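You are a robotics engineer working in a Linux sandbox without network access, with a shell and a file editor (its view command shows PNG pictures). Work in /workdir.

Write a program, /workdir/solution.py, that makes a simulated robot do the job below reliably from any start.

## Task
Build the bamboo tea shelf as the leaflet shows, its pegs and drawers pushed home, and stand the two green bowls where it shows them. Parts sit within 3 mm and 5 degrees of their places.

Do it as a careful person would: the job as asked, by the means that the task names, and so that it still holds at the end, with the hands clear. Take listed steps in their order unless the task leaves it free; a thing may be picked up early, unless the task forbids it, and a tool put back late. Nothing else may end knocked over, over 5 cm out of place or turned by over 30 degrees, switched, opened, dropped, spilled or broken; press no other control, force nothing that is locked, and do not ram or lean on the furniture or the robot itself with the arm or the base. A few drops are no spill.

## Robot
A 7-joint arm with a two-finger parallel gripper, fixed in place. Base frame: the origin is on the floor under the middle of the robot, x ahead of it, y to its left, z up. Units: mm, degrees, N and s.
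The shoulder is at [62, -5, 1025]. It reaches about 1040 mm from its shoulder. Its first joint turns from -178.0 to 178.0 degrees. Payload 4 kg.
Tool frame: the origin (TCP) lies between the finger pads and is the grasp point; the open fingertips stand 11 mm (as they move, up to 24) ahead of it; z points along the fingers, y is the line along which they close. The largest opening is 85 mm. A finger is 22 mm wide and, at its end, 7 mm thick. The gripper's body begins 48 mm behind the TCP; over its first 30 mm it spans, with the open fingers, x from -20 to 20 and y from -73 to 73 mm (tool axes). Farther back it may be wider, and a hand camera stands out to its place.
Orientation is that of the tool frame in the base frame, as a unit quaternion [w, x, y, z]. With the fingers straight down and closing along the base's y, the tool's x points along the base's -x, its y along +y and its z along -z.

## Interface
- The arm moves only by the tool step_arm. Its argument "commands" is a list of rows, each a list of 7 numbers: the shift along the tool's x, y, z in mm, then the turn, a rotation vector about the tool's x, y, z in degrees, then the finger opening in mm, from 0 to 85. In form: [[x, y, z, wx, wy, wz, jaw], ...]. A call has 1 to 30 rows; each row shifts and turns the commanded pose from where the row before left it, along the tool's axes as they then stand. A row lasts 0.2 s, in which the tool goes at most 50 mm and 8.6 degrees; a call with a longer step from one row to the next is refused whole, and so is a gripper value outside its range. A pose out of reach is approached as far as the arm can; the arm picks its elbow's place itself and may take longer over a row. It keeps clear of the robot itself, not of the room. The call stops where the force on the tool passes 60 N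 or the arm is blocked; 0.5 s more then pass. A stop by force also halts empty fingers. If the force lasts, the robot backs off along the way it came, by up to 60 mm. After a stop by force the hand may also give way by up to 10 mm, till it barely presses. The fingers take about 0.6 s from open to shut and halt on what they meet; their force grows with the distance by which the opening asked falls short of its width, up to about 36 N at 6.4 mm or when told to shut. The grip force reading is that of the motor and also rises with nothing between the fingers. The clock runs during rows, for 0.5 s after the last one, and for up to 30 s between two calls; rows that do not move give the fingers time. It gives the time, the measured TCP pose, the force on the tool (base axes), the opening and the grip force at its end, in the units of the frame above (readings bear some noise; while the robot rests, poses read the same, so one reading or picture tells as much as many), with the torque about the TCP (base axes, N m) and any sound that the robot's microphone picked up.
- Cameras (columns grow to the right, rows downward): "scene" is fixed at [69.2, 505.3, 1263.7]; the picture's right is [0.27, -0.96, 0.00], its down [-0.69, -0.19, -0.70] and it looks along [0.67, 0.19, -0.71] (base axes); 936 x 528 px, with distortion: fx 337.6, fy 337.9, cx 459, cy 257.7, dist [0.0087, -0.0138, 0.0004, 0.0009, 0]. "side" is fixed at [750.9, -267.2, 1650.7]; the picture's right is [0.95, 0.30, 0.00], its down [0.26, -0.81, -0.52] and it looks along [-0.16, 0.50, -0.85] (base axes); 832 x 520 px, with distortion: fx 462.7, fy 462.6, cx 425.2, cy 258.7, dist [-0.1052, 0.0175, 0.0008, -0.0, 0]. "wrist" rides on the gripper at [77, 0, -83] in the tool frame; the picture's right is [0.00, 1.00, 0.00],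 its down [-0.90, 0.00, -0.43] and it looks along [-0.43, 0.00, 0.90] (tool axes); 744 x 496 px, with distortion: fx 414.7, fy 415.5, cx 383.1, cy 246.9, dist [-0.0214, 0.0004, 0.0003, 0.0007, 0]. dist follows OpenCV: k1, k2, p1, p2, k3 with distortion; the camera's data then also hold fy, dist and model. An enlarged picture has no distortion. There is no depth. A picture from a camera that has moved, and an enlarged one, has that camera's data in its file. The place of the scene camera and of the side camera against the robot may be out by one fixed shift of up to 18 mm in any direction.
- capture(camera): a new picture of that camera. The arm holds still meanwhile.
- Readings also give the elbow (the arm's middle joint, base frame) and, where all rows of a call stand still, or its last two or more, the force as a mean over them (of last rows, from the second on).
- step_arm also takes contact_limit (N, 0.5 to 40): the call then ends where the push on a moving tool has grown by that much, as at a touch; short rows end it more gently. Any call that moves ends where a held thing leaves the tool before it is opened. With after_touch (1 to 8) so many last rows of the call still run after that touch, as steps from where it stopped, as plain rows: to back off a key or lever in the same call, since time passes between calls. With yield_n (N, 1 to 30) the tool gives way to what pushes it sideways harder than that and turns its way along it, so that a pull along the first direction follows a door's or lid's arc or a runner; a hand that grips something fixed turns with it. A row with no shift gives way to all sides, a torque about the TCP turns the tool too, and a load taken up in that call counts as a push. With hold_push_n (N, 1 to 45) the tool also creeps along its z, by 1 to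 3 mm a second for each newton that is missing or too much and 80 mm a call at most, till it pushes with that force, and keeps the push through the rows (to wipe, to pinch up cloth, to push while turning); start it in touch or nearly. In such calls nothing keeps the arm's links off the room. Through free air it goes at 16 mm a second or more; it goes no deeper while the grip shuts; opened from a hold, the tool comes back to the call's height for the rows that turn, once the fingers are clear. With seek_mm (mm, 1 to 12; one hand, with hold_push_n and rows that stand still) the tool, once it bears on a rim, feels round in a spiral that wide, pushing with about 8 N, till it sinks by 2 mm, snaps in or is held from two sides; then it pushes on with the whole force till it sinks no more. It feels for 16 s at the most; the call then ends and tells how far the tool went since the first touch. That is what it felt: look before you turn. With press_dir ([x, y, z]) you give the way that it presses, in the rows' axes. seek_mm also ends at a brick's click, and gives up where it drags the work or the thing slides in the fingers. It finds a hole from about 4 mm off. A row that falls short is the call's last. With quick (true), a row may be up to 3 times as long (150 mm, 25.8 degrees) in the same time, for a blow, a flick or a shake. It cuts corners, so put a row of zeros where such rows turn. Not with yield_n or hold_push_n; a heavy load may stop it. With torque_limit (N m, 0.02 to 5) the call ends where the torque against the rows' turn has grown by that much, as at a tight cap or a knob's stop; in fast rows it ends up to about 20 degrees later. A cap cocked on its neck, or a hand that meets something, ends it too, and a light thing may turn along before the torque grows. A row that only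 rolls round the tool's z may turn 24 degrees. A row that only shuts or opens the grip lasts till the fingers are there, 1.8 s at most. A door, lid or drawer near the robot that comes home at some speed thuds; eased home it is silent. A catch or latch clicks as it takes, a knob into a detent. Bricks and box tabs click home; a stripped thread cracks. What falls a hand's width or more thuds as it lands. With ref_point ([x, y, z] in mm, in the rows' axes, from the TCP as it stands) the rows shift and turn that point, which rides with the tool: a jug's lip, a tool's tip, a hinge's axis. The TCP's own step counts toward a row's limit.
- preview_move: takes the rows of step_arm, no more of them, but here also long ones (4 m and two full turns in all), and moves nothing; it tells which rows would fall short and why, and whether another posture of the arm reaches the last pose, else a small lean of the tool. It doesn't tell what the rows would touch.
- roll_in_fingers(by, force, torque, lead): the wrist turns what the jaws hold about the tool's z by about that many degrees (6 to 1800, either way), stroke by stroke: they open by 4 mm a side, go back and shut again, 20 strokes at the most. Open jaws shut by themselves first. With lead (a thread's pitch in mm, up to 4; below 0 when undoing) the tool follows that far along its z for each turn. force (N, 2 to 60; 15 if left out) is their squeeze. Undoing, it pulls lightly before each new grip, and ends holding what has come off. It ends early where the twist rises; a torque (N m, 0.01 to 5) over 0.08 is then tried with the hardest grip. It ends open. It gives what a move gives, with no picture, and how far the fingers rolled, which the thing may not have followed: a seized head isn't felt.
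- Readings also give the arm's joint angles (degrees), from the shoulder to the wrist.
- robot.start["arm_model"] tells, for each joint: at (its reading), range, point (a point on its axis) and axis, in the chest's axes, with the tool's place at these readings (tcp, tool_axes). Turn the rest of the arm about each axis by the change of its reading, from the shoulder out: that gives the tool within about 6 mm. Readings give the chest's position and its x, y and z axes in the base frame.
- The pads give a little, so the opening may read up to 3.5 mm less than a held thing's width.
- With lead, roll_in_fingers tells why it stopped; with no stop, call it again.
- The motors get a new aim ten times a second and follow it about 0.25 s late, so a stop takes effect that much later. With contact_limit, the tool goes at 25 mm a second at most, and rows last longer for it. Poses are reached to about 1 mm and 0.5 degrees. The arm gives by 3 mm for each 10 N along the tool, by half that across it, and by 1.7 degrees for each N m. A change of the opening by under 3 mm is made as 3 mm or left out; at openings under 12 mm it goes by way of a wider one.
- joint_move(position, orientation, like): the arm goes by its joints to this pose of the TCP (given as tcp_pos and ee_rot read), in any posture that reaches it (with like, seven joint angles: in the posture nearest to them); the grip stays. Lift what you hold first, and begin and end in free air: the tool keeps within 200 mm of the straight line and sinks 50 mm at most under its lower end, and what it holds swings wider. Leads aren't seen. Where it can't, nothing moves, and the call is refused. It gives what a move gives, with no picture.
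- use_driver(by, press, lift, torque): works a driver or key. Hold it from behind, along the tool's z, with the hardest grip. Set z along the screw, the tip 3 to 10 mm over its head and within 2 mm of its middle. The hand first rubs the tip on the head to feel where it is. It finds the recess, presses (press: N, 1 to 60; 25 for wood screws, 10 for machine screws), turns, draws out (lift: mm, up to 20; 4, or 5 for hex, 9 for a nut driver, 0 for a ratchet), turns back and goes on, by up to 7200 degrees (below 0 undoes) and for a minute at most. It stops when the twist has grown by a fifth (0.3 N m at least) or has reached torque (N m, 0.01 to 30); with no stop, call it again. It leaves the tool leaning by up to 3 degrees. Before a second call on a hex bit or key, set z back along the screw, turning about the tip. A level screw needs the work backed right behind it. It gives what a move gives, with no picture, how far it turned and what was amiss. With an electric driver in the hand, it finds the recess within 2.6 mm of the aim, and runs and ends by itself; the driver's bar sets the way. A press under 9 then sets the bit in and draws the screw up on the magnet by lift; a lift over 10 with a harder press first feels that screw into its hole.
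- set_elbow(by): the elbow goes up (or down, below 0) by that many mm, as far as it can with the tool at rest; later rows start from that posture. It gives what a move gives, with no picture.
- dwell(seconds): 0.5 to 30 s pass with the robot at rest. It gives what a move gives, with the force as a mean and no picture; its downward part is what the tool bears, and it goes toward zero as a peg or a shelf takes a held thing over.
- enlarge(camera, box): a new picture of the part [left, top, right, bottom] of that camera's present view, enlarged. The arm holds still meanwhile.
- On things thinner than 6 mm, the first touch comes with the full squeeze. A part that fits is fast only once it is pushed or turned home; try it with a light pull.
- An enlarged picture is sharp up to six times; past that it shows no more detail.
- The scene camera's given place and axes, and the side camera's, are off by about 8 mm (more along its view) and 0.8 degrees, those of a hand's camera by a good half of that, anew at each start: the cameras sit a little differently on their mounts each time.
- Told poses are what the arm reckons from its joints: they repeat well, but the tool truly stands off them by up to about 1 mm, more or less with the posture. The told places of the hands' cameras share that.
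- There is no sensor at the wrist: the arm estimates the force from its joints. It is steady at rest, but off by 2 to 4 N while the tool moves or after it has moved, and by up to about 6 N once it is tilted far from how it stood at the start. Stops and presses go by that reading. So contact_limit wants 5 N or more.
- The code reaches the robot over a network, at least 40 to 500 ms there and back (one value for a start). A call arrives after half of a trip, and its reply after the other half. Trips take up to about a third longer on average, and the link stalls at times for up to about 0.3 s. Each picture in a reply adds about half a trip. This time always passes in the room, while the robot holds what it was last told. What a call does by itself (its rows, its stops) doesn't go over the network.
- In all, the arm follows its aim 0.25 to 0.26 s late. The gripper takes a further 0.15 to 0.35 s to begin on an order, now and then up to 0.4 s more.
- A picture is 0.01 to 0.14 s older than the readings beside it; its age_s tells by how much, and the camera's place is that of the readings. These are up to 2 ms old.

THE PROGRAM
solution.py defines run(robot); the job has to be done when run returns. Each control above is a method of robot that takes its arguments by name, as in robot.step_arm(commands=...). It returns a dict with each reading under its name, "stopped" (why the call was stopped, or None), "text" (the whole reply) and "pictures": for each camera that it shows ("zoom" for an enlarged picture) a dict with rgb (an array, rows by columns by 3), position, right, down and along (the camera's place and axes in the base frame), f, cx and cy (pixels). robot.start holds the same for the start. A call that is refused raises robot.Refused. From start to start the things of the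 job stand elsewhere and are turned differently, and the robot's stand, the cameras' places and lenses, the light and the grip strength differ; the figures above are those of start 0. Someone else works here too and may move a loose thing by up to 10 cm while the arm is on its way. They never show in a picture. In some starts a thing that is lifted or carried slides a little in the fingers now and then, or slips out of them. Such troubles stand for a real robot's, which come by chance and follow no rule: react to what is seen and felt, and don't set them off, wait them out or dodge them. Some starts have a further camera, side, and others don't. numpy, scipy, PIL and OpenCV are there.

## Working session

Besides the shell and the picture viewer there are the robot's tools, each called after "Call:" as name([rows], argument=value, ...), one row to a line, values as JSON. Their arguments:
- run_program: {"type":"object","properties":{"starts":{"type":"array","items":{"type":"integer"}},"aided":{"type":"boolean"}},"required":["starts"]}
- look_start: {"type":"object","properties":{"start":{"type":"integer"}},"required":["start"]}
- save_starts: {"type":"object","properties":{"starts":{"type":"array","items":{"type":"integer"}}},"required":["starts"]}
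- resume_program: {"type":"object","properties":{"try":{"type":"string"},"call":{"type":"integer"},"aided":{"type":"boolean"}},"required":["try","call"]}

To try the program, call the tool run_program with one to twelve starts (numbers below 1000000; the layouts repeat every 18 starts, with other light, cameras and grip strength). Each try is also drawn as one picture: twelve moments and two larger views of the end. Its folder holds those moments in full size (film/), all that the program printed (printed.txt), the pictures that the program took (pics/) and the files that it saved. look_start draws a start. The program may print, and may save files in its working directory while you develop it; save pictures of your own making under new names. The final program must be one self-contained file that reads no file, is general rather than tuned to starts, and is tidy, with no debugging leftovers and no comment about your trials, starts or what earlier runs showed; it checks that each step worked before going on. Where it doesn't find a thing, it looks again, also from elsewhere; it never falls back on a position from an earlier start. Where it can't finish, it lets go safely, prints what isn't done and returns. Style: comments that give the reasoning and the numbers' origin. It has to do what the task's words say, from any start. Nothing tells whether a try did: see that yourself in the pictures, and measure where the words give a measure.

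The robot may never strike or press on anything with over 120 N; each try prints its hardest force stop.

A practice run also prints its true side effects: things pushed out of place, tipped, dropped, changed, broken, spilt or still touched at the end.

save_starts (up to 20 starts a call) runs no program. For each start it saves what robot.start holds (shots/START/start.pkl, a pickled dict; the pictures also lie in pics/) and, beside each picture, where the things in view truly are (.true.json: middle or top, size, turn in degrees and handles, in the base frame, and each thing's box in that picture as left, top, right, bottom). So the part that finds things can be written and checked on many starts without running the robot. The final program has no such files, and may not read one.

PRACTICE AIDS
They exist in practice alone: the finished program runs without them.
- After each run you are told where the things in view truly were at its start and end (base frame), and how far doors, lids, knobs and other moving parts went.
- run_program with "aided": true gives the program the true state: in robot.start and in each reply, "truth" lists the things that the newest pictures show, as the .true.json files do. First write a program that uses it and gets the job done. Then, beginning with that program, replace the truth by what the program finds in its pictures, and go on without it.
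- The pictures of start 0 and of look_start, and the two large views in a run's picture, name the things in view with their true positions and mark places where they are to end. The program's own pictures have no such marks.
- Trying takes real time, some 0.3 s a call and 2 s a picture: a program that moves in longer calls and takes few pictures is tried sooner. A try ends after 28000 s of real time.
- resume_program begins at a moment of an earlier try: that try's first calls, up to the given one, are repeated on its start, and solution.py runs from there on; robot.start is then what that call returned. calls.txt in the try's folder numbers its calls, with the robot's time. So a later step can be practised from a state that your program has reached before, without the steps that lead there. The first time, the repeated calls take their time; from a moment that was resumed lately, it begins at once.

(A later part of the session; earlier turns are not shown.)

```bash
cd /workdir; cat src/90_main.py; cat src/20_kit.py
```

```text
# ------------------------------------------------------------------ the whole job

class Job(Builder):
    """Goes through the leaflet's steps; after any trouble it gets clear, looks again and goes on from there."""

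    def __init__(self, robot):
        super().__init__(robot)
        self.done = []
        self.bound_for = None  # the step that the held part was taken for

    def part_at(self, step):
        return next((t for t in self.things if t.place is step.place), None)

    def do(self, step):
        if self.part_at(step) is None:
            fresh = self.held is None
            if fresh:
                self.bound_for = None
                self.fetch(step)
            # After a trouble there is one more try with the same grip.
            self.bound_for = step if fresh else None
            self.place(step)
        self.settle(self.part_at(step), step)
        self.done.append(step)
        self.working = None

    def put_away(self):
        """Set the held part down where the present grip allows: back where it came from, or on a free spot."""
        planner = Planner(self, self.held)
        goals = [self.source] + [T for rest in RESTS.get(self.held.kind, [SAME]) for T in planner.stages(rest)]
        tools = np.array([self.carrying(T) for T in goals])
        costs = self.awkward(tools)
        costs[0] += 3 if self.at_shelf(self.source[:3, 3]) else -1
        for i in np.argsort(costs)[:40]:
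            stations = [(backed(tools[i], way), self.grip.opening) for way in (0, 40)]
            if np.isfinite(costs[i]) and np.isfinite(self.tight(tools[i], stations)):
                with contextlib.suppress(OutOfReach):
                    return self.set_down(goals[i])
        # With no such spot, it is lowered as it hangs, over where it came from, till it touches.
        hanging = self.arm.aim @ self.in_hand
        goal = shift(*(apply(self.source, self.held.shape.middle) - apply(hanging, self.held.shape.middle))) @ hanging
        lowest = min(apply(goal, self.held.shape.corners)[:, 2].min(), apply(self.carrying(goal), hand_points(85))[:, 2].min())
        self.set_down(raised(goal, self.table + 4 - lowest))

    def still_held(self):
        """Whether the part is still in the fingers; if it has swung round there, its pose is found anew."""
        if self.arm.gap < 1.5 or self.arm.jaw > 0:
            return False
        share, self.in_hand = self.follow_held(self.arm.look())
        if share < 0.5:
            self.bound_for = None
        return True

    def get_clear(self, trouble):
        """Take the hand out of where it was working, and see whether it still holds its part."""
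        print(f"Trouble: {trouble}.")
        arm, thing = self.arm, self.held
        if self.working is not None:
            self.failed.append(self.working)
        if thing:
            thing.pose = arm.tool @ self.in_hand
        elif arm.jaw == 0 and arm.gap > 3:
            arm.fingers(arm.gap + 12)
        # The part may leave the fingers on the way; the hand goes on all the same.
        with contextlib.suppress(Trouble):
            if self.way_out is not None:
                arm.move(shift(*self.way_out) @ arm.aim, step=4, rest=1)
        with contextlib.suppress(Trouble):
            arm.move(*arm.kinematics.rise(arm.aim, arm.aim[2, 3] + 30), step=6, rest=3)
        self.working = self.way_out = None
        if thing and not self.still_held():
            print(f"The {thing.kind} has slipped out of the fingers.")
            thing.lost, self.held = True, None

    def inspect(self):
        """Look the shelf over: where lost parts are, whether a loose part sits at a place that is still free,
        and which steps want a closer look."""
        views = self.find_shelf()
        self.check_loose(views, self.plinth.middle, 200)
        self.adopt(views)
        self.search()
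        self.adopt(views)
        # A part that others are built on is held by them. What bears nothing can wait till the end.
        for step in [s for s in self.done if s.kind in FRAME or len(self.done) == len(STEPS)]:
            if not any(step.kind in s.base and self.part_at(s) for s in STEPS):
                left = self.way_left(self.part_at(step), step, views)
                if left is None or not -2.3 < left < 1.6:
                    self.done.remove(step)

    def adopt(self, views):
        """A part that slipped just over its place may have dropped in."""
        for step, thing in itertools.product(STEPS, self.things):
            if thing.kind == step.kind and thing.place is None and self.part_at(step) is None:
                away = thing.middle - apply(self.plinth.pose @ step.place, thing.shape.middle)
                if np.linalg.norm(away) < (60 if thing.lost else 5 + step.level * step.engage):
                    if self.way_left(thing, step, views) is not None:
                        thing.place, thing.lost = step.place, False

    def work(self):
        """Build till every step is done and a last look has found all at their places, or a step keeps failing."""
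        setbacks, checked = collections.Counter(), True
        while max(setbacks.values(), default=0) < 10:
            step = next((s for s in STEPS if s not in self.done), None)
            try:
                if self.held and self.bound_for is not step:
                    self.put_away()
                elif not self.held and not checked:
                    before = set(self.done)
                    self.inspect()
                    setbacks.update(before - set(self.done))
                    checked = True
                elif step is None:
                    return
                else:
                    self.do(step)
                    checked = len(self.done) < len(STEPS)
            except Trouble as trouble:
                self.get_clear(trouble)
                setbacks[step] += trouble.weight
                checked = False

    def finish(self):
        """Let go of anything held, and take the hand up and away from the shelf."""
        for _ in range(3):
            try:
                if self.held:
                    self.put_away()
                self.arm.jaw = 85.0
                self.arm.move(*self.arm.kinematics.rise(self.arm.aim, self.arm.aim[2, 3] + 60), rest=1)
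                return
            except Trouble as trouble:
                self.get_clear(trouble)


def run(robot):
    job = Job(robot)
    for _ in range(3):
        try:
            job.survey()
        except Trouble as trouble:
            job.get_clear(trouble)
        else:
            job.work()
            break
    job.finish()
    missing = [step.kind for step in STEPS if step not in job.done]
    print("Not done: " + ", ".join(missing) + "." if missing else "The tea shelf is built and the bowls stand on it.")
# ------------------------------------------------------------------ the kit
# Sizes are measured on the parts; places are taken from the leaflet's drawings.
# Each part's frame is the shelf's as it is built: x to the right seen from the
# front, y to the back, z up, with the origin on the face that the part rests on.

BAMBOO, WALNUT, GREEN, BRASS, GREY, PRINT = range(6)

SLOT_W, SLOT_L = 11.0, 31.0
LOW_X = (-115.0, 0.0, 115.0)      # the short uprights along the plinth
TALL_X = (-90.0, 30.0)            # the tall uprights along the long board
ROW_Y = 10.0                      # the row of slots, behind the plinth's middle
SHEET = turn(EX, 60.5)            # the leaflet's sheet, which leans back on its stand


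def tenon(z_root, z_end):
    """A 30 x 10 mm tenon, its two narrow sides chamfered at the end."""
    z_bevel = z_end - np.sign(z_end - z_root) * 1.5
    return prism([(-15, z_root), (15, z_root), (15, z_bevel), (13.5, z_end), (-13.5, z_end), (-15, z_bevel)], 0, -5, 5)


def coloured(colour, pieces):
    return [(colour, piece) for piece in pieces]


def knob(radius_a, y_a, radius_b, y_b):
    return np.vstack([ring(r, y, 1, (0, 22.5), 16) for r, y in ((radius_a, y_a), (radius_b, y_b))])


SHAPES = {
    "plinth": Shape(coloured(WALNUT, slotted(-138, 138, -45, 45, 0, 20, LOW_X, ROW_Y, SLOT_W, SLOT_L)
                             + [box(-138, 138, 39, 45, 20, 30)]), 3.0),
    "short upright": Shape(coloured(BAMBOO, [box(-5, 5, -28, 28, 0, 44), tenon(0, -9), tenon(44, 53)])),
    "tall upright": Shape(coloured(BAMBOO, [
        box(-5, 5, -28, 28, 0, 70), tenon(0, -9), box(-5, 5, -15, 15, 70, 79.5),
        box(-5, 5, -15, -4.7, 79.5, 89.3), box(-5, 5, 4.7, 15, 79.5, 89.3), tenon(89.3, 100)])),
    "long board": Shape(coloured(BAMBOO, slotted(-130, 130, -28, 28, 0, 10, sorted(LOW_X + TALL_X), 0, SLOT_W, SLOT_L)), 3.0),
    "short board": Shape(coloured(BAMBOO, slotted(-88, 88, -28, 28, 0, 10, (-60, 60), 0, SLOT_W, SLOT_L)), 3.0),
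    "peg": Shape(coloured(WALNUT, [
        box(-15, 0, -8, 8, 0, 17),
        prism([(0, -4), (26, -4), (32, -2.5), (32, 2.5), (26, 4), (0, 4)], 2, 0, 8)]), 1.0),
    "drawer": Shape([(WALNUT, box(-51.5, 51.5, -28, -23, 3, 43))] + coloured(BAMBOO, [
        box(-51.5, 51.5, -28, 28, 0, 3), box(-51.5, 51.5, 24.5, 28, 3, 42),
        box(-51.5, -48, -23, 24.5, 3, 42), box(48, 51.5, -23, 24.5, 3, 42)]) + coloured(BRASS, [
        knob(4, -28, 4, -33), knob(4, -33, 7, -36), knob(7, -36, 7, -45)])),
    "bowl": Shape(coloured(GREEN, [np.vstack([ring(15.5, 0), ring(15.5, 4)]), np.vstack([ring(15.5, 4), ring(25, 32)])]),
                  circles=[ring(22.5, 32, sides=48)]),
    # The two grey boards that the parts come on; each has its origin on the table under its middle.
    "rack": Shape(coloured(GREY, [box(-130, 130, -145, 145, 0, 8), box(-111, 111, -19, 39, 8, 18)]), 4.0),
    "mat": Shape(coloured(GREY, [box(-135, 135, -145, 145, 0, 8)]), 4.0),
    # The leaflet with its stand, the origin in the middle of its lower edge. It is found by its largest
    # drawing, the shelf from above.
    "leaflet": Shape(coloured(PRINT, [prism([(0, 0), (151, 267), (195, 267), (195, 0)], 0, -212, 212)]), 0),
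    "drawing": Shape([(colour, apply(SHEET, piece)) for colour, piece in (
        (WALNUT, box(8, 191, 18, 78, -0.6, 0)), (BAMBOO, box(13.5, 185.5, 36, 73.5, 0, 0.6)),
        (GREEN, box(70, 90, 45, 65, 0, 0.3)))], 3.0, [apply(SHEET, ring(16.5, 0.7, centre=(x, 55))) for x in (79.5, 158)]),
}
FIXTURES = ("rack", "mat", "leaflet")
FRAME = ("plinth", "short upright", "long board", "tall upright", "short board")

# How many of each there are, the large ones first: what they cover need not be searched again.
LOOSE = {"long board": 1, "short board": 1, "tall upright": 2, "drawer": 2, "short upright": 3, "bowl": 2, "peg": 2}

SAME = np.eye(4)


def flipped(height):
    return shift(z=height) @ turn(EX, 180)


# The turns after which a part looks and fits the same.
TWINS = {
    "short upright": [a @ b for a in (SAME, turn(EZ, 180)) for b in (SAME, flipped(44))],
    "tall upright": [SAME, turn(EZ, 180)],
    "long board": [SAME, flipped(10)],
    "short board": [a @ b for a in (SAME, turn(EZ, 180)) for b in (SAME, flipped(10))],
    "bowl": [turn(EZ, a) for a in range(0, 360, 15)],
}

# The ways in which a part can lie: first as it is built, then as it may come to rest after a fall.
RESTS = {
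    **{kind: [SAME, turn(EY, 90), turn(EX, 90)] for kind in ("short upright", "tall upright")},
    **{kind: [SAME, turn(EX, 90)] for kind in ("long board", "short board")},
    "peg": [SAME, turn(EX, 90), turn(EX, -90), turn(EX, 180), turn(EY, -90)],
    "drawer": [SAME, turn(EX, -90), turn(EX, 180), turn(EY, 90), turn(EY, -90)],
    "bowl": [SAME, turn(EX, 180), turn(EX, 71)],
}

# Of these, the ways in which it stands firmly enough to be set down.
STAGE_RESTS = {**RESTS, "short upright": [turn(EY, 90)], "tall upright": [turn(EY, 90)], "long board": [SAME], "short board": [SAME]}

# A fallen part may also lean on something.
TILTS = [turn(axis, angle) for angle in (15, -15, 35, -35) for axis in (EX, EY)]

# Where a part can be set down to be taken anew: the parts of the grey boards that are flat.
SPOTS = {"rack": [(x, y) for x in (-65, 0, 65) for y in (-84, 92)], "mat": [(75, y) for y in (-80, 0, 80)]}


class Step:
    """A part's place in the shelf's axes and its way into it.

    way: the direction in which it goes home, in its own axes.
    engage: how far from home it first meets the parts of the kinds `base`.
    short: how far from home the fingers let go of it; it is pushed from there.
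    """

    def __init__(self, kind, place, base, engage, way=-EZ, short=0.0):
        self.kind, self.place, self.base = kind, place, base
        self.engage, self.way, self.short = engage, way, short
        self.level = way[2] == 0
        # A part that slides in is held just above the surface that it will rest on: a peg has 1.3 mm of
        # play in height, a drawer 2 mm.
        self.lift = shift(z=0.6 * self.level)
        self.hover = self.out(engage + (6 if self.level else 13))
        self.approach = [raised(self.hover, 30), self.hover, self.out(short)]

    def out(self, by):
        """The part's pose that far short of home, in the axes that it has at home."""
        return self.lift @ shift(*(-by * self.way))


def leaning(kind, place, sway):
    """A place in the shelf's axes with the upper frame swayed along the shelf. The joints' play lets the tall
    uprights (70 mm high, 10 thick) tip on their shoulders till the short board is about 10 mm over."""
    if kind == "tall upright":
        return raised(place, abs(sway) / 14) @ turn(EY, np.degrees(sway / 70))
    return shift(sway * (place[2, 3] - 74) / 70, 0, abs(sway) / 7) @ place if place[2, 3] > 100 else place


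# The leaflet's steps 2 to 8; in step 1 the plinth stays where it lies. Uprights go in from right to left,
# so that none is carried from the rack over another.
STEPS = (
    [Step("short upright", shift(x, ROW_Y, 20), ["plinth"], 9) for x in LOW_X[::-1]]
    + [Step("long board", shift(0, ROW_Y, 64), ["short upright"], 9)]
    + [Step("tall upright", shift(x, ROW_Y, 74), ["long board"], 9) for x in TALL_X[::-1]]
    + [Step("short board", shift(-30, ROW_Y, 144), ["tall upright"], 30)]
    + [Step("peg", shift(x, ROW_Y, 154) @ turn(EZ, yaw), ["tall upright", "short board"], 32, EX, 14)
       for x, yaw in ((-95, 0), (35, 180))]
    + [Step("drawer", shift(x, ROW_Y, 20), ["short upright", "long board"], 56, EY, 40) for x in (-57.5, 57.5)]
    + [Step("bowl", shift(x, ROW_Y, z), FRAME, 0) for x, z in ((88, 74), (-30, 154))])


# ------------------------------------------------------------------ the hand

CAMERA_IN_TOOL = pose(np.array([[0, 1, 0], [-0.903, 0, -0.429], [-0.429, 0, 0.903]]).T, (77, 0, -83.3))


def tip_reach(gap):
    """How far the fingertips stand ahead of the TCP: 11 mm open, 24 mm nearly shut,
    on the arc of the fingers' 57 mm links."""
    return np.sqrt(57.15 ** 2 - (gap / 2 - 5.4) ** 2) - 33.0


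def finger_pieces(gap):
    """Each finger's pad, its carrier, and its linkage. The linkage's outer joint swings on a 32 mm link, so the
    hand, 146 mm wide there when open, is still 126 mm wide when shut."""
    g, tip = gap / 2, tip_reach(gap)
    swing = np.radians(33.7) - np.arcsin((g - 5.4) / 57.15)
    y, z = 30.6 + 31.7 * np.cos(swing), -83.5 + 31.7 * np.sin(swing)
    one = [box(-11, 11, g, g + 7, tip - 38, tip),
           prism([(g + 7, tip - 3), (g + 12, tip - 7), (g + 17, tip - 34), (g + 30, tip - 46), (g + 30, tip - 58),
                  (g + 1, tip - 52), (g + 1, tip - 38)], 0, -11, 11),
           prism([(g + 2, tip - 46), (g + 8, tip - 39), (g + 32, tip - 49), (y + 9, z + 4), (y + 9, z - 6),
                  (38, -100), (8, -100)], 0, -20, 20)]
    return one + [piece * (1, -1, 1) for piece in one]


@functools.lru_cache(64)
def finger_shape(gap):
    return Shape(coloured(GREY, finger_pieces(gap)), 0)


# The gripper's body, the wrist behind it, and the hand camera on its bracket.
HAND_BODY = skin([box(-20, 20, -40, 40, -80, -48), np.vstack([ring(40, -78, sides=12), ring(50, -310, sides=12)]),
                  box(45, 110, -25, 25, -125, -68), box(30, 90, -48, 48, -205, -135)], 10)


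@functools.lru_cache(None)
def hand_points(gap):
    """Points on the whole hand with the fingers that far open, in the tool's axes."""
    pieces = finger_pieces(gap)
    return np.vstack([skin(pieces[0::3], 3.5), skin(pieces[1::3], 5), skin(pieces[2::3], 9), HAND_BODY])


@functools.lru_cache(None)
def finger_edges(*gaps):
    """A few points along the fingers' outer edges, from their tips back."""
    return np.array([(x, side * (gap / 2 + out), tip_reach(gap) - back) for gap in gaps for x in (-11, 11) for side in (-1, 1)
                     for back, out in ((0, 7), (9, 12), (18, 14), (28, 16), (40, 23), (52, 30))])


# Where the pads may bear on a part: the point between them, the axis along which they close, the width
# there, how far the fingertips may reach past the point (the best first), and a cost against other pinches.
# Those that cost 2 or more are for a part that has fallen awkwardly; a part's twin turns give their mirror images.
PINCHES = {
    "short upright": [((0, 0, 32), EY, 56, (12, 3, -2, -6), 0), ((0, 0, 49), EY, 30, (3, 0), 3), ((0, 0, 22), EZ, 62, (3, -2), 2.5)]
    + [((0, y, z), EX, 10, (9, 2), 2.5) for y, z in ((0, 44), (19, 22), (19, 35))],
    "tall upright": [((0, 0, 58), EY, 56, (12, 3, -2, -6), 0), ((0, 0, 92), EY, 30, (9, 3, -1), 2), ((0, 27, 35), EZ, 70, (3, -2), 3)]
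    + [((0, 0, z), EY, 56, (12, 3, -2), 2) for z in (10, 35)]
    + [((0, y, z), EX, 10, (9, 2), 2.5) for y, z in ((0, 0), (0, 93), (19, 10), (19, 35), (19, 60))],
    "long board": [((x, 0, 5), EY, 56, (9, 4, 0) if x else (4, 1), abs(x) / 25) for x in range(-120, 121, 20)]
    + [((x, 20, 5), EZ, 10, (8, 2), 3 + abs(x) / 50) for x in range(-120, 121, 40)],
    "short board": [((x, 0, 5), EY, 56, (8, 4, 0), abs(x) / 25) for x in range(0, 81, 20)]
    + [((x, 20, 5), EZ, 10, (8, 2), 3 + abs(x) / 50) for x in (0, 40, 80)],
    "peg": [((-12, 0, 8.5), EY, 16, (4.5, 2, -1), 0), ((-7.5, 0, 8.5), EY, 16, (4.5, 1, -2, -4), 0.5),
            ((-7.5, 0, 8.5), EZ, 17, (5, 1, -2, -4.5), 0.5), ((-7.5, 0, 8.5), EX, 15, (-2,), 3), ((8.5, 0, 4), EX, 47, (3, 0), 3)]
    + [((x, 0, 4), axis, 8, (2, 0), 3) for x in (14, 24) for axis in (EY, EZ)],
    "drawer": [((0, -42, 22.5), EX, 14, (9, 6), 0.5), ((0, -42, 22.5), EZ, 14, (9, 6), 2), ((0, 26.25, 34), EY, 3.5, (10, 5), 2)]
    + [((x, -25.5, 34), EY, 5, (10, 5), 0) for x in (-28, 28)]
    + [((x, -9, 34), EX, 3.5, (10, 5), 0.2) for x in (-49.75, 49.75)]
    + [((x, 0, 28), EY, 56, (12, 4), 0.2) for x in (-22, 22)]
    + [((x, 0, z), EY, 56, (12, 4), 2) for x in (-40, 40) for z in (10, 32)]
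    + [((x, y, 21), EZ, 42, (9, 4), 2) for x, y in ((-49.75, 0), (49.75, 0), (0, 26.25))],
    "bowl": [((0, 0, 30), EY, 49.5, (12, 8), 0), ((0, 0, 30), EY, 49.5, (3, -1), 2), ((0, 0, 2), EY, 31, (3, 1), 3),
             ((0, 0, 4), EY, 35, (4, 1), 3), ((0, 0, 16), EZ, 32, (3, -3), 3)],
}


class Grip:
    """A pose of the tool in a part's axes, with the part's width between the pads."""

    def __init__(self, kind, tool, width, opening, cost):
        self.kind, self.tool, self.width, self.opening, self.cost = kind, tool, width, opening, cost
        self.round = kind == "bowl" or (kind, width) == ("drawer", 14)

    def feels_right(self, gap):
        """The pads give by up to 3.5 mm, and empty fingers shut to 0."""
        return max(self.width - 4, 1.5) < gap < self.width + 3

    def fits(self):
        """Whether only the pads touch the part, and the open hand gets on and off it."""
        def room(way, gap):
            return SHAPES[self.kind].gap(apply(backed(self.tool, way), hand_points(round(gap)))).min()
        return room(0, self.width + 3) > 0.5 and all(room(way, self.opening) > 1.5 for way in (0, 12, 25))


@functools.lru_cache(None)
def grips(kind):
    """Every pinch from every side, ten degrees apart, with the camera one way round or the other."""
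    found = []
    for point, axis, width, depths, cost in PINCHES[kind]:
        for angle, y, (rank, depth) in itertools.product(range(0, 360, 10), (axis, -axis), enumerate(depths)):
            z = apply(turn(axis, angle), np.roll(axis, 1))
            tool = pose(np.c_[np.cross(y, z), y, z], point + z * (depth - tip_reach(width)))
            # The fingers open by 17 mm more than the width; by 9 mm where there is no room for that.
            found += [Grip(kind, tool, width, width + extra, cost + 0.5 * rank + (extra < 10)) for extra in (17, 9)]
    return found
```

```bash
cd /workdir; cat src/50_arm.py; cat src/70_survey.py
```

```text
# ------------------------------------------------------------------ the arm

class Trouble(Exception):
    """A step did not work out; the caller looks again and retries, or gives up."""
    weight = 1


class Missing(Trouble):
    """A part is nowhere to be had; a search of the whole table is not repeated as often as other things are."""
    weight = 4


class OutOfReach(Trouble):
    """The hand cannot get to a pose; it still stands in free air."""


class Kinematics:
    """The arm's geometry, as the robot tells it, to judge what is in reach and in which posture."""

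    def __init__(self, start):
        model = start["arm_model"]
        chest = pose(np.array(start["chest axes"]).T, start["chest position"])
        self.rest = np.array(model["at"])
        self.limits = np.array(model["range"])
        self.points = apply(chest, model["point"])
        self.axes = unit(np.array(model["axis"]) @ chest[:3, :3].T)
        self.spins = np.cross(np.eye(3), self.axes[:, None])
        self.tool = chest @ pose(Rotation.from_matrix(np.array(model["tool_axes"]).T).as_matrix(), model["tcp"])
        self.shoulder = self.points[1]
        self.hand = np.linalg.norm(self.tool[:3, 3] - self.points[5])
        bent = np.zeros((2, 7))
        bent[:, 3] = self.limits[3, ::-1]
        self.folded, self.stretched = np.linalg.norm(self.forward(bent)[1][:, 5] - self.shoulder, axis=1)

    def forward(self, joints):
        """Tool poses, and the joints' points and axes, for rows of joint angles."""
        angles = np.radians(np.atleast_2d(joints) - self.rest)[..., None, None]
        turns = np.sin(angles) * self.spins + (1 - np.cos(angles)) * (self.spins @ self.spins)
        T = np.tile(np.eye(4), (len(angles), 7, 1, 1))
        T[..., :3, :3] += turns
        T[..., :3, 3:] = -turns @ self.points[..., None]
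        for i in range(1, 7):
            T[:, i] = T[:, i - 1] @ T[:, i]
        points, axes = ((T[..., :3, :3] @ v[..., None])[..., 0] for v in (self.points, self.axes))
        return T[:, 6] @ self.tool, points + T[..., :3, 3], axes

    def _descend(self, q, goals, rounds):
        """Damped least squares; the spare joint holds the elbow up and the joints off their ends."""
        low, high = self.limits.T
        for _ in range(rounds):
            T, points, axes = self.forward(q)
            twist = Rotation.from_matrix(goals[:, :3, :3] @ T[:, :3, :3].transpose(0, 2, 1)).as_rotvec()
            miss = np.c_[(goals[:, :3, 3] - T[:, :3, 3]) / 300, twist]
            J = np.concatenate([np.cross(axes, T[:, None, :3, 3] - points) / 300, axes], 2).transpose(0, 2, 1)
            room = np.minimum(q - low, high - q)
            wish = np.radians(0.3 * np.clip(22 - room, 0, None) * np.sign(low + high - 2 * q))
            wish[:, 2] -= 0.03 * np.radians(q[:, 2])
            rest = miss - np.einsum("nij,nj->ni", J, wish)
            gain = np.linalg.solve(J @ J.transpose(0, 2, 1) + 0.002 * np.eye(6), rest[..., None])[..., 0]
            step = np.degrees(wish + np.einsum("nij,ni->nj", J, gain))
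            step *= 20 / np.maximum(np.abs(step).max(1, keepdims=True), 20)
            q = np.clip(q + step, low, high)
        return q, np.linalg.norm(miss, axis=1) < 0.012

    def strain(self, q, reached):
        """0 for an easy posture, more near a joint's end or with the elbow low, infinite if unfit."""
        low, high = self.limits.T
        room = np.minimum(q - low, high - q)
        room[:, 3] = np.minimum(q[:, 3] - low[3] - 8, 2 * (high[3] - q[:, 3]))
        elbow = self.forward(q)[1][:, 3, 2] - self.shoulder[2]
        cost = np.sum((np.clip(25 - room, 0, None) / 15) ** 2, 1) + (q[:, 2] / 60) ** 2 + np.clip(150 - elbow, 0, None) / 200
        # The mast stands behind the shoulder, so the upper arm must not lean far back.
        cost += (np.clip(-q[:, 1], 0, None) / 8) ** 2
        sound = reached & (room.min(1) > 2) & (elbow > 10) & (np.abs(q[:, 2]) < 85) & (q[:, 1] > -14)
        return np.where(sound, cost, np.inf)

    def guess(self, tools):
        """A quick stand-in for the strain of many tool poses, from where they put the wrist."""
        wrist = tools[:, :3, 3] - self.hand * tools[:, :3, 2] - self.shoulder
        span = np.linalg.norm(wrist, axis=1)
        room = np.minimum(span - self.folded, self.stretched - span)
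        # The last joint ends where the camera is on the robot's side of the hand.
        inward = np.abs(wrap(heading(tools[:, :3, 0].T) - heading(-wrist.T)))
        cost = (np.clip(70 - room, 0, None) / 45) ** 2 + (np.clip(40 - inward, 0, None) / 35) ** 2
        return np.where(room > 15, cost, np.inf)

    def rise(self, T, level):
        """Tool poses from T up to a level. Near full stretch the hand has to come closer as it rises."""
        wrist = backed(T, self.hand)[:3, 3] - self.shoulder
        span, poses = max(self.stretched - 30, np.linalg.norm(wrist)), []
        for height in np.linspace(0, max(0, level - T[2, 3]), 3)[1:]:
            over = np.linalg.norm(wrist[:2]) - np.sqrt(max(span ** 2 - (wrist[2] + height) ** 2, 0))
            poses.append(shift(*(-max(over, 0) * unit(wrist[:2])), height) @ T)
        return poses

    def solve(self, goals):
        """The easiest posture for each tool pose, and its strain."""
        goals = np.asarray(goals).reshape(-1, 4, 4)
        azimuth = heading((goals[:, :3, 3] - 300 * goals[:, :3, 2] - self.shoulder).T)
        roll = wrap(heading(goals[:, :3, 0].T) - azimuth)
        seeds = []
        for swivel, wrist, extra in ((0, 55, 0), (0, -20, 0), (40, 55, 0), (-40, 55, 0), (0, 55, 360)):
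            seed = np.tile([0.0, 35, swivel, 90, 0, wrist, 0], (len(goals), 1))
            seed[:, 0], seed[:, 6] = azimuth + 0.5 * swivel, np.clip(roll - extra * np.sign(roll), -170, 170)
            seeds.append(seed)
        q, reached = self._descend(np.vstack(seeds), np.tile(goals, (len(seeds), 1, 1)), 40)
        cost = self.strain(q, reached).reshape(len(seeds), -1)
        best, each = cost.argmin(0), np.arange(len(goals))
        return q.reshape(len(seeds), -1, 7)[best, each], cost[best, each]

    def follow(self, q, goals):
        """The postures that grow out of q for nearby tool poses, and their strain."""
        q, reached = self._descend(np.array(q, float).reshape(-1, 7), np.asarray(goals).reshape(-1, 4, 4), 20)
        return q, self.strain(q, reached)


class Arm:
    """Moves and readings. The rows of step_arm count from the commanded pose, so that is kept here."""

    def __init__(self, robot):
        self.robot, self.kinematics, self.lens = robot, Kinematics(robot.start), Lens()
        self._read(robot.start)
        self.aim, self.trust, self.jaw = self.tool.copy(), 1, 85.0

    def _read(self, reply):
        w, x, y, z = reply["ee_rot"]
        self.tool = pose(Rotation.from_quat([x, y, z, w]).as_matrix(), reply["tcp_pos"])
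        self.force = np.array(reply["contact_force"])
        self.gap, self.joints = reply["finger_gap"], np.array(reply["joint angles"])
        self.stopped, self.text = reply["stopped"], reply["text"]

    def _rows(self, path, step, twist):
        rows, here = [], self.aim
        for goal in path:
            way, spin = goal[:3, 3] - here[:3, 3], rotvec(inv(here) @ goal)
            n = int(max(np.ceil(np.linalg.norm(way) / step - 1e-6), np.ceil(np.linalg.norm(spin) / twist - 1e-6)))
            for _ in range(n):
                row = np.r_[here[:3, :3].T @ way / n, spin / n]
                rows.append([float(v) for v in row] + [float(self.jaw)])
                here = here @ small_pose(row)
        return rows

    def move(self, *path, step=30.0, twist=7.0, rest=0, **options):
        """Go straight through the poses. True if it got there, False after a touch or a stop."""
        rows = self._rows(path, step, twist) + [[0.0] * 6 + [float(self.jaw)]] * rest
        for first in range(0, len(rows), 30):
            line = [self.aim]
            for row in rows[first:first + 30]:
                line.append(line[-1] @ small_pose(np.array(row[:6])))
            self._read(self.robot.step_arm(commands=rows[first:first + 30], **options))
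            if self.stopped:
                self._after_stop(line)
                if "left the tool" in self.stopped:
                    raise Trouble("the part left the fingers")
                return False
            self.aim = line[-1]
            # A pose is reached to 1 mm and 0.5 degrees, and the arm gives 3 mm for each 10 N, which it may
            # read 4 N low; more is a shortfall.
            off, askew = distance(self.aim, self.tool)
            load = np.linalg.norm(self.force)
            if off > 2.5 + 0.6 * load or askew > 1.5 + 0.2 * load:
                self.aim, self.trust = self.tool.copy(), 1
                return False
        return True

    def _after_stop(self, line):
        """After a touch the command lies on the rows' line where the tool got to; else at the tool."""
        here, self.aim, nearest = self.tool[:3, 3], self.tool.copy(), 3.0
        for a, b in zip(line, line[1:]) if "row's line" in self.stopped else ():
            way = b[:3, 3] - a[:3, 3]
            at = a[:3, 3] + way * np.clip((here - a[:3, 3]) @ way / max(way @ way, 1e-9), 0, 1)
            if np.linalg.norm(at - here) < nearest:
                self.aim, nearest = pose(a[:3, :3], at), np.linalg.norm(at - here)
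        if nearest == 3.0:
            self.trust = 1

    def glide(self, *path, **options):
        """A move through free air, which has to arrive."""
        arrived = self.move(*path, **options)
        if not arrived and not self.stopped and distance(self.tool, path[-1])[0] < 10:
            # The command was not quite where it was thought to be; by now that is set right.
            arrived = self.move(path[-1], step=5, rest=1)
        if not arrived:
            raise Trouble("the arm did not get where it should: " + (self.stopped or "out of reach"))
        # The tool scatters about its command, so the mean of the misses tells where the command is.
        self.trust = min(self.trust + 1, 8)
        self.aim = self.aim @ small_pose(difference(self.aim, self.tool) / self.trust)

    def fingers(self, opening):
        self.jaw = float(np.clip(opening, 0, 85))
        self._read(self.robot.step_arm(commands=[[0.0] * 6 + [self.jaw]]))

    def reaches(self, *path):
        """Whether the robot itself expects to get through the poses from where it stands."""
        rows = self._rows(path, 1000, 90)
        return not rows or "fall short" not in self.robot.preview_move(commands=rows[:30])["text"]

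    def swing(self, goal, joints):
        """Go by the joints to a pose, in the given posture."""
        x, y, z, w = (float(v) for v in Rotation.from_matrix(goal[:3, :3]).as_quat())
        try:
            self._read(self.robot.joint_move(position=[float(v) for v in goal[:3, 3]], orientation=[w, x, y, z],
                                             like=[float(v) for v in joints]))
        except self.robot.Refused as refusal:
            raise OutOfReach(f"the arm found no way: {refusal}") from None
        arrived = not self.stopped and distance(goal, self.tool)[0] < 4
        self.aim, self.trust = (goal if arrived else self.tool).copy(), 1
        if not arrived:
            raise Trouble("the arm did not get where it should: " + (self.stopped or "out of reach"))

    def look(self, box=None):
        """A picture from the hand, or an enlarged part of it."""
        if box is None:
            picture = self.robot.capture(camera="wrist")["pictures"]["wrist"]
        else:
            picture = self.robot.enlarge(camera="wrist", box=[int(v) for v in box])["pictures"]["zoom"]
        view = View(picture, self.lens, gap=self.gap)
        # The camera's axes are told to more places than the tool's, so the tool is reckoned from them.
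        view.tool = view.told @ inv(CAMERA_IN_TOOL)
        return view

    def close_up(self, view, shape, T):
        """The picture itself for a large part; for a peg, its surroundings three times enlarged."""
        if shape is not SHAPES["peg"]:
            return view
        half = np.array([view.width, view.height]) / 6
        middle = np.clip(view.project(apply(T, shape.middle)), half, 5 * half - 1)
        return self.look(np.r_[middle - half, middle + half])



# ------------------------------------------------------------------ finding the things

# A part shows 0.7 to 0.95 of its edges. A wrong way up, or a shadow, can show up to 0.6; so can a half-hidden part.
SURE, POSSIBLE = 0.68, 0.5


def from_above(x, y, z, outward=0):
    """The tool's pose with the camera at a point, looking down or some degrees outward, the fingers on the robot's side."""
    facing = turn(EZ, heading((x, y)) - 90) @ turn(EX, 180 + outward)
    return shift(x, y, z) @ facing @ inv(CAMERA_IN_TOOL)


def overview(azimuth, radius, outward=0):
    """From this height a picture takes in 800 mm of the table, and the hand passes over the leaflet."""
    return from_above(*apply(turn(EZ, azimuth), (radius, 0, 1190)), outward)


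def aimed(frame, point, yaw, tilt, way):
    """The tool turned and tilted against a frame, with a point `way` ahead of the fingers and in clear view."""
    return shift(*apply(frame, point)) @ turn(EZ, heading(frame[:3, 1]) + yaw) @ turn(EY, tilt) @ DOWN @ shift(44, 0, -way)


class Scout(Bench):
    """Finds the things and keeps track of them."""

    def __init__(self, robot):
        super().__init__(robot)
        self.plinth = None
        self.sway = 0          # how far the upper frame leans along the shelf

    def survey(self):
        lens = self.arm.lens
        first = self._find_plinth()
        swept = self.sweep()
        views = first + swept
        lens.balance(views)
        self._fit_plinth(best_views(views, self.plinth.middle, 6), 15)
        self.table = self.plinth.pose[2, 3]
        self._find_leaflet(views)
        # Close pictures of the plinth with the hand turned several ways tell where the camera sits on the hand,
        # and the far ones how it is turned. The hand is kept 45 mm higher, since the parts are not known yet.
        self.table += 45
        close = self.looks([aimed(self.plinth.pose, (0, 0, 20), yaw, tilt, 155) for yaw, tilt in (
            (90, 0), (180, 25), (270, 0), (180, -5), (90, 30), (270, 25), (135, 10), (225, 10))], 5)
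        if self._fit_plinth(views + close, 10) < 0.6:
            raise Trouble("the plinth is not where it seemed to be")
        self.table = self.plinth.pose[2, 3]
        for leaflet in self.things[1:]:
            near = best_views(views, leaflet.pose[:3, 3], 4)
            leaflet.pose = fit(SHAPES["drawing"], leaflet.pose, near, [5, 5, 5, 1, 1, 2], self.others(leaflet))[0]
        shares = {}
        for kind, count in LOOSE.items():
            for _ in range(count):
                T, share = find(kind, [SAME], first[:4] + swept, self.others(), *self._whole_table())
                thing = Thing(kind, self.plinth.pose if T is None else T)
                thing.lost, shares[thing] = share < POSSIBLE, share
                self.things.append(thing)
        for thing, share in shares.items():
            thing.lost = share < SURE
        self.search()
        self._find_mats(views)
        corners = np.vstack([apply(t.pose, t.shape.corners) for t in self.things if not t.lost])
        self.outline = ConvexHull(corners[:, :2]).equations

    def sweep(self, fan=1.0):
        """Pictures of the table from 250 to 950 mm out, and to 70 degrees on both sides of the plinth. The wrist
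        can come neither much nearer nor much further than these rings, so the rest is seen at a slant."""
        rings = ((470, -15, (48, 16, -16, -48)), (590, 0, (-52, -26, 0, 26, 52)), (710, 8, (39, 13, -13, -39)))
        tools = [overview(heading(self.plinth.middle) + fan * azimuth, radius, outward)
                 for radius, outward, azimuths in rings for azimuth in azimuths]
        return self.looks(tools, len(tools))

    def _whole_table(self):
        middle = self.plinth.middle[:2]
        return np.r_[np.maximum(middle - 620, (-150, -1000)), self.table], np.r_[np.minimum(middle + 620, 1050), self.table + 18]

    def _fit_plinth(self, views, reach):
        self.plinth.pose, share, _ = fit(self.plinth.shape, self.plinth.pose, views, [10, 10, 10, 0.1, 0.1, 3],
                                         self.others(self.plinth), reach, self.arm.lens)
        return share

    def _find_plinth(self):
        """Look further and further to the sides until the plinth shows; neither the table's height nor the
        camera's mounting is known yet, so both are fitted along with each guess."""
        lens, shape, views = self.arm.lens, SHAPES["plinth"], []
        for azimuths in ((-40, -15, 15, 40), (65, 28, 0, -28, -65), (-90, -115, 90, 115)):
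            views += self.looks([overview(azimuth, 540) for azimuth in azimuths], 5)
            lens.balance(views)
            fits = []
            for T in guesses("plinth", [SAME], views, [], (-300, -850, 600), (950, 850, 900), 12)[:6]:
                for turned in (T, T @ turn(EZ, 180)):
                    near = best_views(views, T[:3, 3], 4)
                    found, share, count = fit(shape, turned, near, [20, 20, 20, 0.1, 0.1, 5], [], 25, lens)
                    fits.append((share * count / (count + 40), found, lens.fix))
                    lens.fix = SAME
            score, T, fix = max(fits, key=lambda f: f[0], default=(0, None, None))
            if score > 0.5:
                self.plinth, lens.fix = Thing("plinth", T), fix
                self.plinth.place = SAME
                self.things = [self.plinth]
                return views
        raise Trouble("the plinth was not found")

    def _find_leaflet(self, views):
        lo, hi = self._whole_table()
        T, share = find("drawing", [SAME], views, self.others(), lo + (0, 0, 10), hi + (0, 0, 5), 5.0)
        if share > 0.45:
            self.things.append(Thing("leaflet", T))

    def _find_mats(self, views):
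        """The grey boards have no colour to find them by, but each is square with the parts packed on it."""
        for kind, part, places in (("rack", "tall upright", [shift(x, 10) for x in (-92, -46)]),
                                   ("mat", "long board", [shift(-92, 0) @ turn(EZ, 90)])):
            fits = []
            for thing, place, yaw in itertools.product(self.things, places, (0, 180)):
                if thing.kind == part and not thing.lost:
                    T = shift(*thing.middle[:2], self.table) @ turn(EZ, heading(thing.pose[:3, 0]) + yaw) @ inv(place)
                    fits.append(fit(SHAPES[kind], T, best_views(views, T[:3, 3], 4), [8, 8, 0.1, 0.1, 0.1, 3], self.others(), 8))
            T, share, _ = max(fits, key=lambda f: f[1], default=(None, 0, 0))
            if share > 0.45:
                self.things.append(Thing(kind, T))

    def around(self, point):
        """Four pictures from above, round a point; a very near or far one is seen at a slant."""
        radius = np.linalg.norm(point[:2])
        beyond = radius - np.clip(radius, 430, 720)
        x, y = point[:2] * (1 - beyond / radius)
        spots = [apply(turn(EZ, heading(point) + a), (75, 0, 0)) + (x, y, 0) for a in (45, 135, 225, 315, 0, 90, 180, 270)]
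        self.arm.jaw = 85.0
        return self.looks([from_above(a, b, self.table + height, heading((height, beyond)))
                           for height in (340, 440) for a, b, _ in spots], 4)

    def search_round(self, point, leads):
        """Find lost parts near a point: a moved thing goes 100 mm at most, a dropped one rolls about as far.
        The best fit of each, if it is not sure, is kept in `leads`."""
        views = self.around(point)
        self.check_loose(views, point, 250)
        lo, hi = np.r_[point[:2] - 190, self.table], np.r_[point[:2] + 190, self.table]
        for thing in self.things:
            if not thing.lost:
                continue
            best = leads.get(thing, (None, POSSIBLE))
            # It lies on the table or a grey board, or else on the shelf.
            for tilt, (low, high) in itertools.product([SAME] + TILTS, ((0, 25), (25, 165))):
                rests = [tilt @ rest for rest in RESTS.get(thing.kind, [SAME])]
                if best[1] < SURE + 0.04:
                    best = max(best, find(thing.kind, rests, views, self.others(), lo + low * EZ, hi + high * EZ), key=lambda f: f[1])
            leads[thing] = best
            if best[1] >= SURE:
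                self.found_at(thing, best[0])

    def search(self):
        """Look for the lost parts round where they were; then over the whole table, and closely at what may be them."""
        leads = {}
        for thing in self.things:
            if thing.lost:
                self.search_round(thing.middle, leads)
        for fan in (1.0, 1.5):
            views = self.sweep(fan) if any(t.lost for t in self.things) else []
            self.check_loose(views, self.plinth.middle, 2000)
            for thing in self.things:
                if thing.lost:
                    T, _ = find(thing.kind, RESTS.get(thing.kind, [SAME]), views, self.others(), *self._whole_table())
                    if T is not None:
                        self.search_round(apply(T, thing.shape.middle), leads)
        for thing, (T, _) in leads.items():
            if thing.lost and T is not None:
                self.found_at(thing, T)

    def found_at(self, thing, T):
        """Pictures may put a part up to 4 mm into what it lies on, whose own height is good to 1 mm."""
        poses = [raised(T, height) for height in np.arange(0, 3.1, 0.5)]
        thing.pose = next((P for P in poses if self.clearance(apply(P, thing.shape.corners), (thing,)) > -1), T)
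        thing.lost = False

    def refit(self, thing, views, reach=6.0):
        """Fit a loose part anew. False if the pictures should show it there and do not."""
        def fitted(height):
            return fit(thing.shape, raised(thing.pose, height), views, spread, self.others(thing), reach)

        spread = [5, 5, 3] + [200 / thing.shape.radius] * 3
        T, share, count = fitted(0)
        if share < 0.7 and count >= 20:
            # From above, a wrong height still fits half the edges.
            T, share, count = max([(T, share, count)] + [f for f in map(fitted, (-16, -8, 8, 16)) if f[1] > share + 0.15],
                                  key=lambda f: f[1])
        if POSSIBLE <= share < 0.8 and count >= 20 and reach > 2:
            T, share, count = right_way_round(thing.kind, (T, share, count), [T, SAME], views, self.others(thing))
        if share >= POSSIBLE and count >= 20:
            self.found_at(thing, T)
        return share >= POSSIBLE or count < 20

    def check_loose(self, views, point, radius):
        """Fit the loose parts round a point anew. False if one of them is gone."""
        near = [t for t in self.things if t.kind in LOOSE and t.place is None and not t.lost and t is not self.held
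                and np.linalg.norm((t.middle - point)[:2]) < radius]
        for thing in near if views else ():
            thing.lost = not self.refit(thing, best_views(views, thing.middle, 4))
        return not any(t.lost for t in near)

    def built(self):
        return [t for t in self.things if t.place is not None]

    def site(self, step):
        """Where a step's part belongs, as the shelf stands now."""
        return self.plinth.pose @ leaning(step.kind, step.place, self.sway)

    def fit_built(self, parts, views, spread, reach, sway):
        """Fit built parts as one body; gives the shelf's pose as they have it, and the share of edges seen."""
        others = self.others(*parts)
        if self.held:
            others += [(self.held.shape, view.tool @ self.in_hand, 1.0) for view in views]
        shape = Shape.union([(t.shape, leaning(t.kind, t.place, sway)) for t in parts])
        T, share, count = fit(shape, self.plinth.pose, views, spread, others, reach)
        return (T, share) if count >= 20 else (self.plinth.pose, 1.0)

    def move_shelf(self, T, sway):
        """The shelf can only slide and turn on the table, and sway."""
        back, now = np.linalg.inv(self.plinth.pose), shift(*T[:2, 3], self.table) @ turn(EZ, heading(T[:3, 0]))
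        for t in self.built():
            t.pose = now @ leaning(t.kind, t.place, sway) @ inv(leaning(t.kind, t.place, self.sway)) @ back @ t.pose
        self.sway = sway

    def _fit_frame(self, views, reach):
        """The shelf's pose, the share of its edges that was seen, and its sway."""
        frame = [t for t in self.built() if t.kind in FRAME]

        def fitted(sway, way=0.7):
            return *self.fit_built(frame, views, [way, way, 0.5, 0.05, 0.05, way / 3], max(way, 2), sway), sway

        # A few edges fit in many ways, so the shelf counts as swayed or moved only if that fits clearly better.
        best = first = fitted(self.sway)
        if any(t.kind == "short board" for t in frame) and (first[1] < 0.7 or self.sway):
            best = max(map(fitted, range(-10, 11, 2)), key=lambda f: f[1] + 0.05 * (f[2] == 0) + 0.03 * (f[2] == self.sway))
        if best[1] < 0.8 and reach > 2:
            moved = max((fitted(sway, reach) for sway in {0, best[2]}), key=lambda f: f[1])
            if moved[1] > max(first[1] + 0.12, best[1] + 0.03):
                return moved
        return best

    def fit_shelf(self, views, reach):
        T, share, sway = self._fit_frame(views, reach)
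        if share < 0.45:
            raise Trouble("the shelf does not show where it stood")
        self.move_shelf(T, sway)

    def register(self, views, reach):
        """Fit the shelf to pictures from unlike postures. In each the arm is up to 1 mm off in its own way,
        so the shelf is put at the mean and each picture's camera is shifted to agree with that."""
        fits = [(view, *self._fit_frame([view], reach)) for view in views]
        fits = [f for f in fits if f[2] >= 0.5]
        if not fits:
            raise Trouble("the shelf does not show where it stood")
        mean = np.mean([difference(self.plinth.pose, T) for _, T, _, _ in fits], 0)
        self.move_shelf(self.plinth.pose @ small_pose(mean), max(fits, key=lambda f: f[2])[3])
        for view, T, _, _ in fits:
            view.told, view.tool = (self.plinth.pose @ inv(T) @ P for P in (view.told, view.tool))
        return [f[0] for f in fits]

    def find_shelf(self):
        """Look at the shelf from the front and from above, and search for it if it is not where it stood."""
        self.arm.jaw = 85.0
        top = max(apply(t.place, t.shape.corners)[:, 2].max() for t in self.built())
        views = self.looks([aimed(self.plinth.pose, (x, y, top / 2), yaw, tilt, way) for way in (210, 260) for x, y, yaw, tilt in (
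            (-50, -50, 90, 0), (0, 0, 180, 25), (50, -50, 270, 0), (0, -30, 135, 15), (0, -30, 225, 15))], 3)
        for reach in (5, 14):
            with contextlib.suppress(Trouble):
                return self.register(views, reach)
        more = views + self.around(self.plinth.middle)
        here = np.r_[self.plinth.middle[:2], self.table]
        loose = [(t.shape, t.pose) for t in self.things if t.kind in FIXTURES]
        best = self.plinth.pose, 0.5, 0
        for T in guesses("plinth", [SAME], more, loose, here - (130, 130, 0), here + (130, 130, 4), 8)[:6]:
            for turned in (T, T @ turn(EZ, 180)):
                self.move_shelf(turned, 0)
                best = max(best, self._fit_frame(more, 14), key=lambda f: f[1])
        self.move_shelf(best[0], best[2])
        return self.register(views, 5)
```

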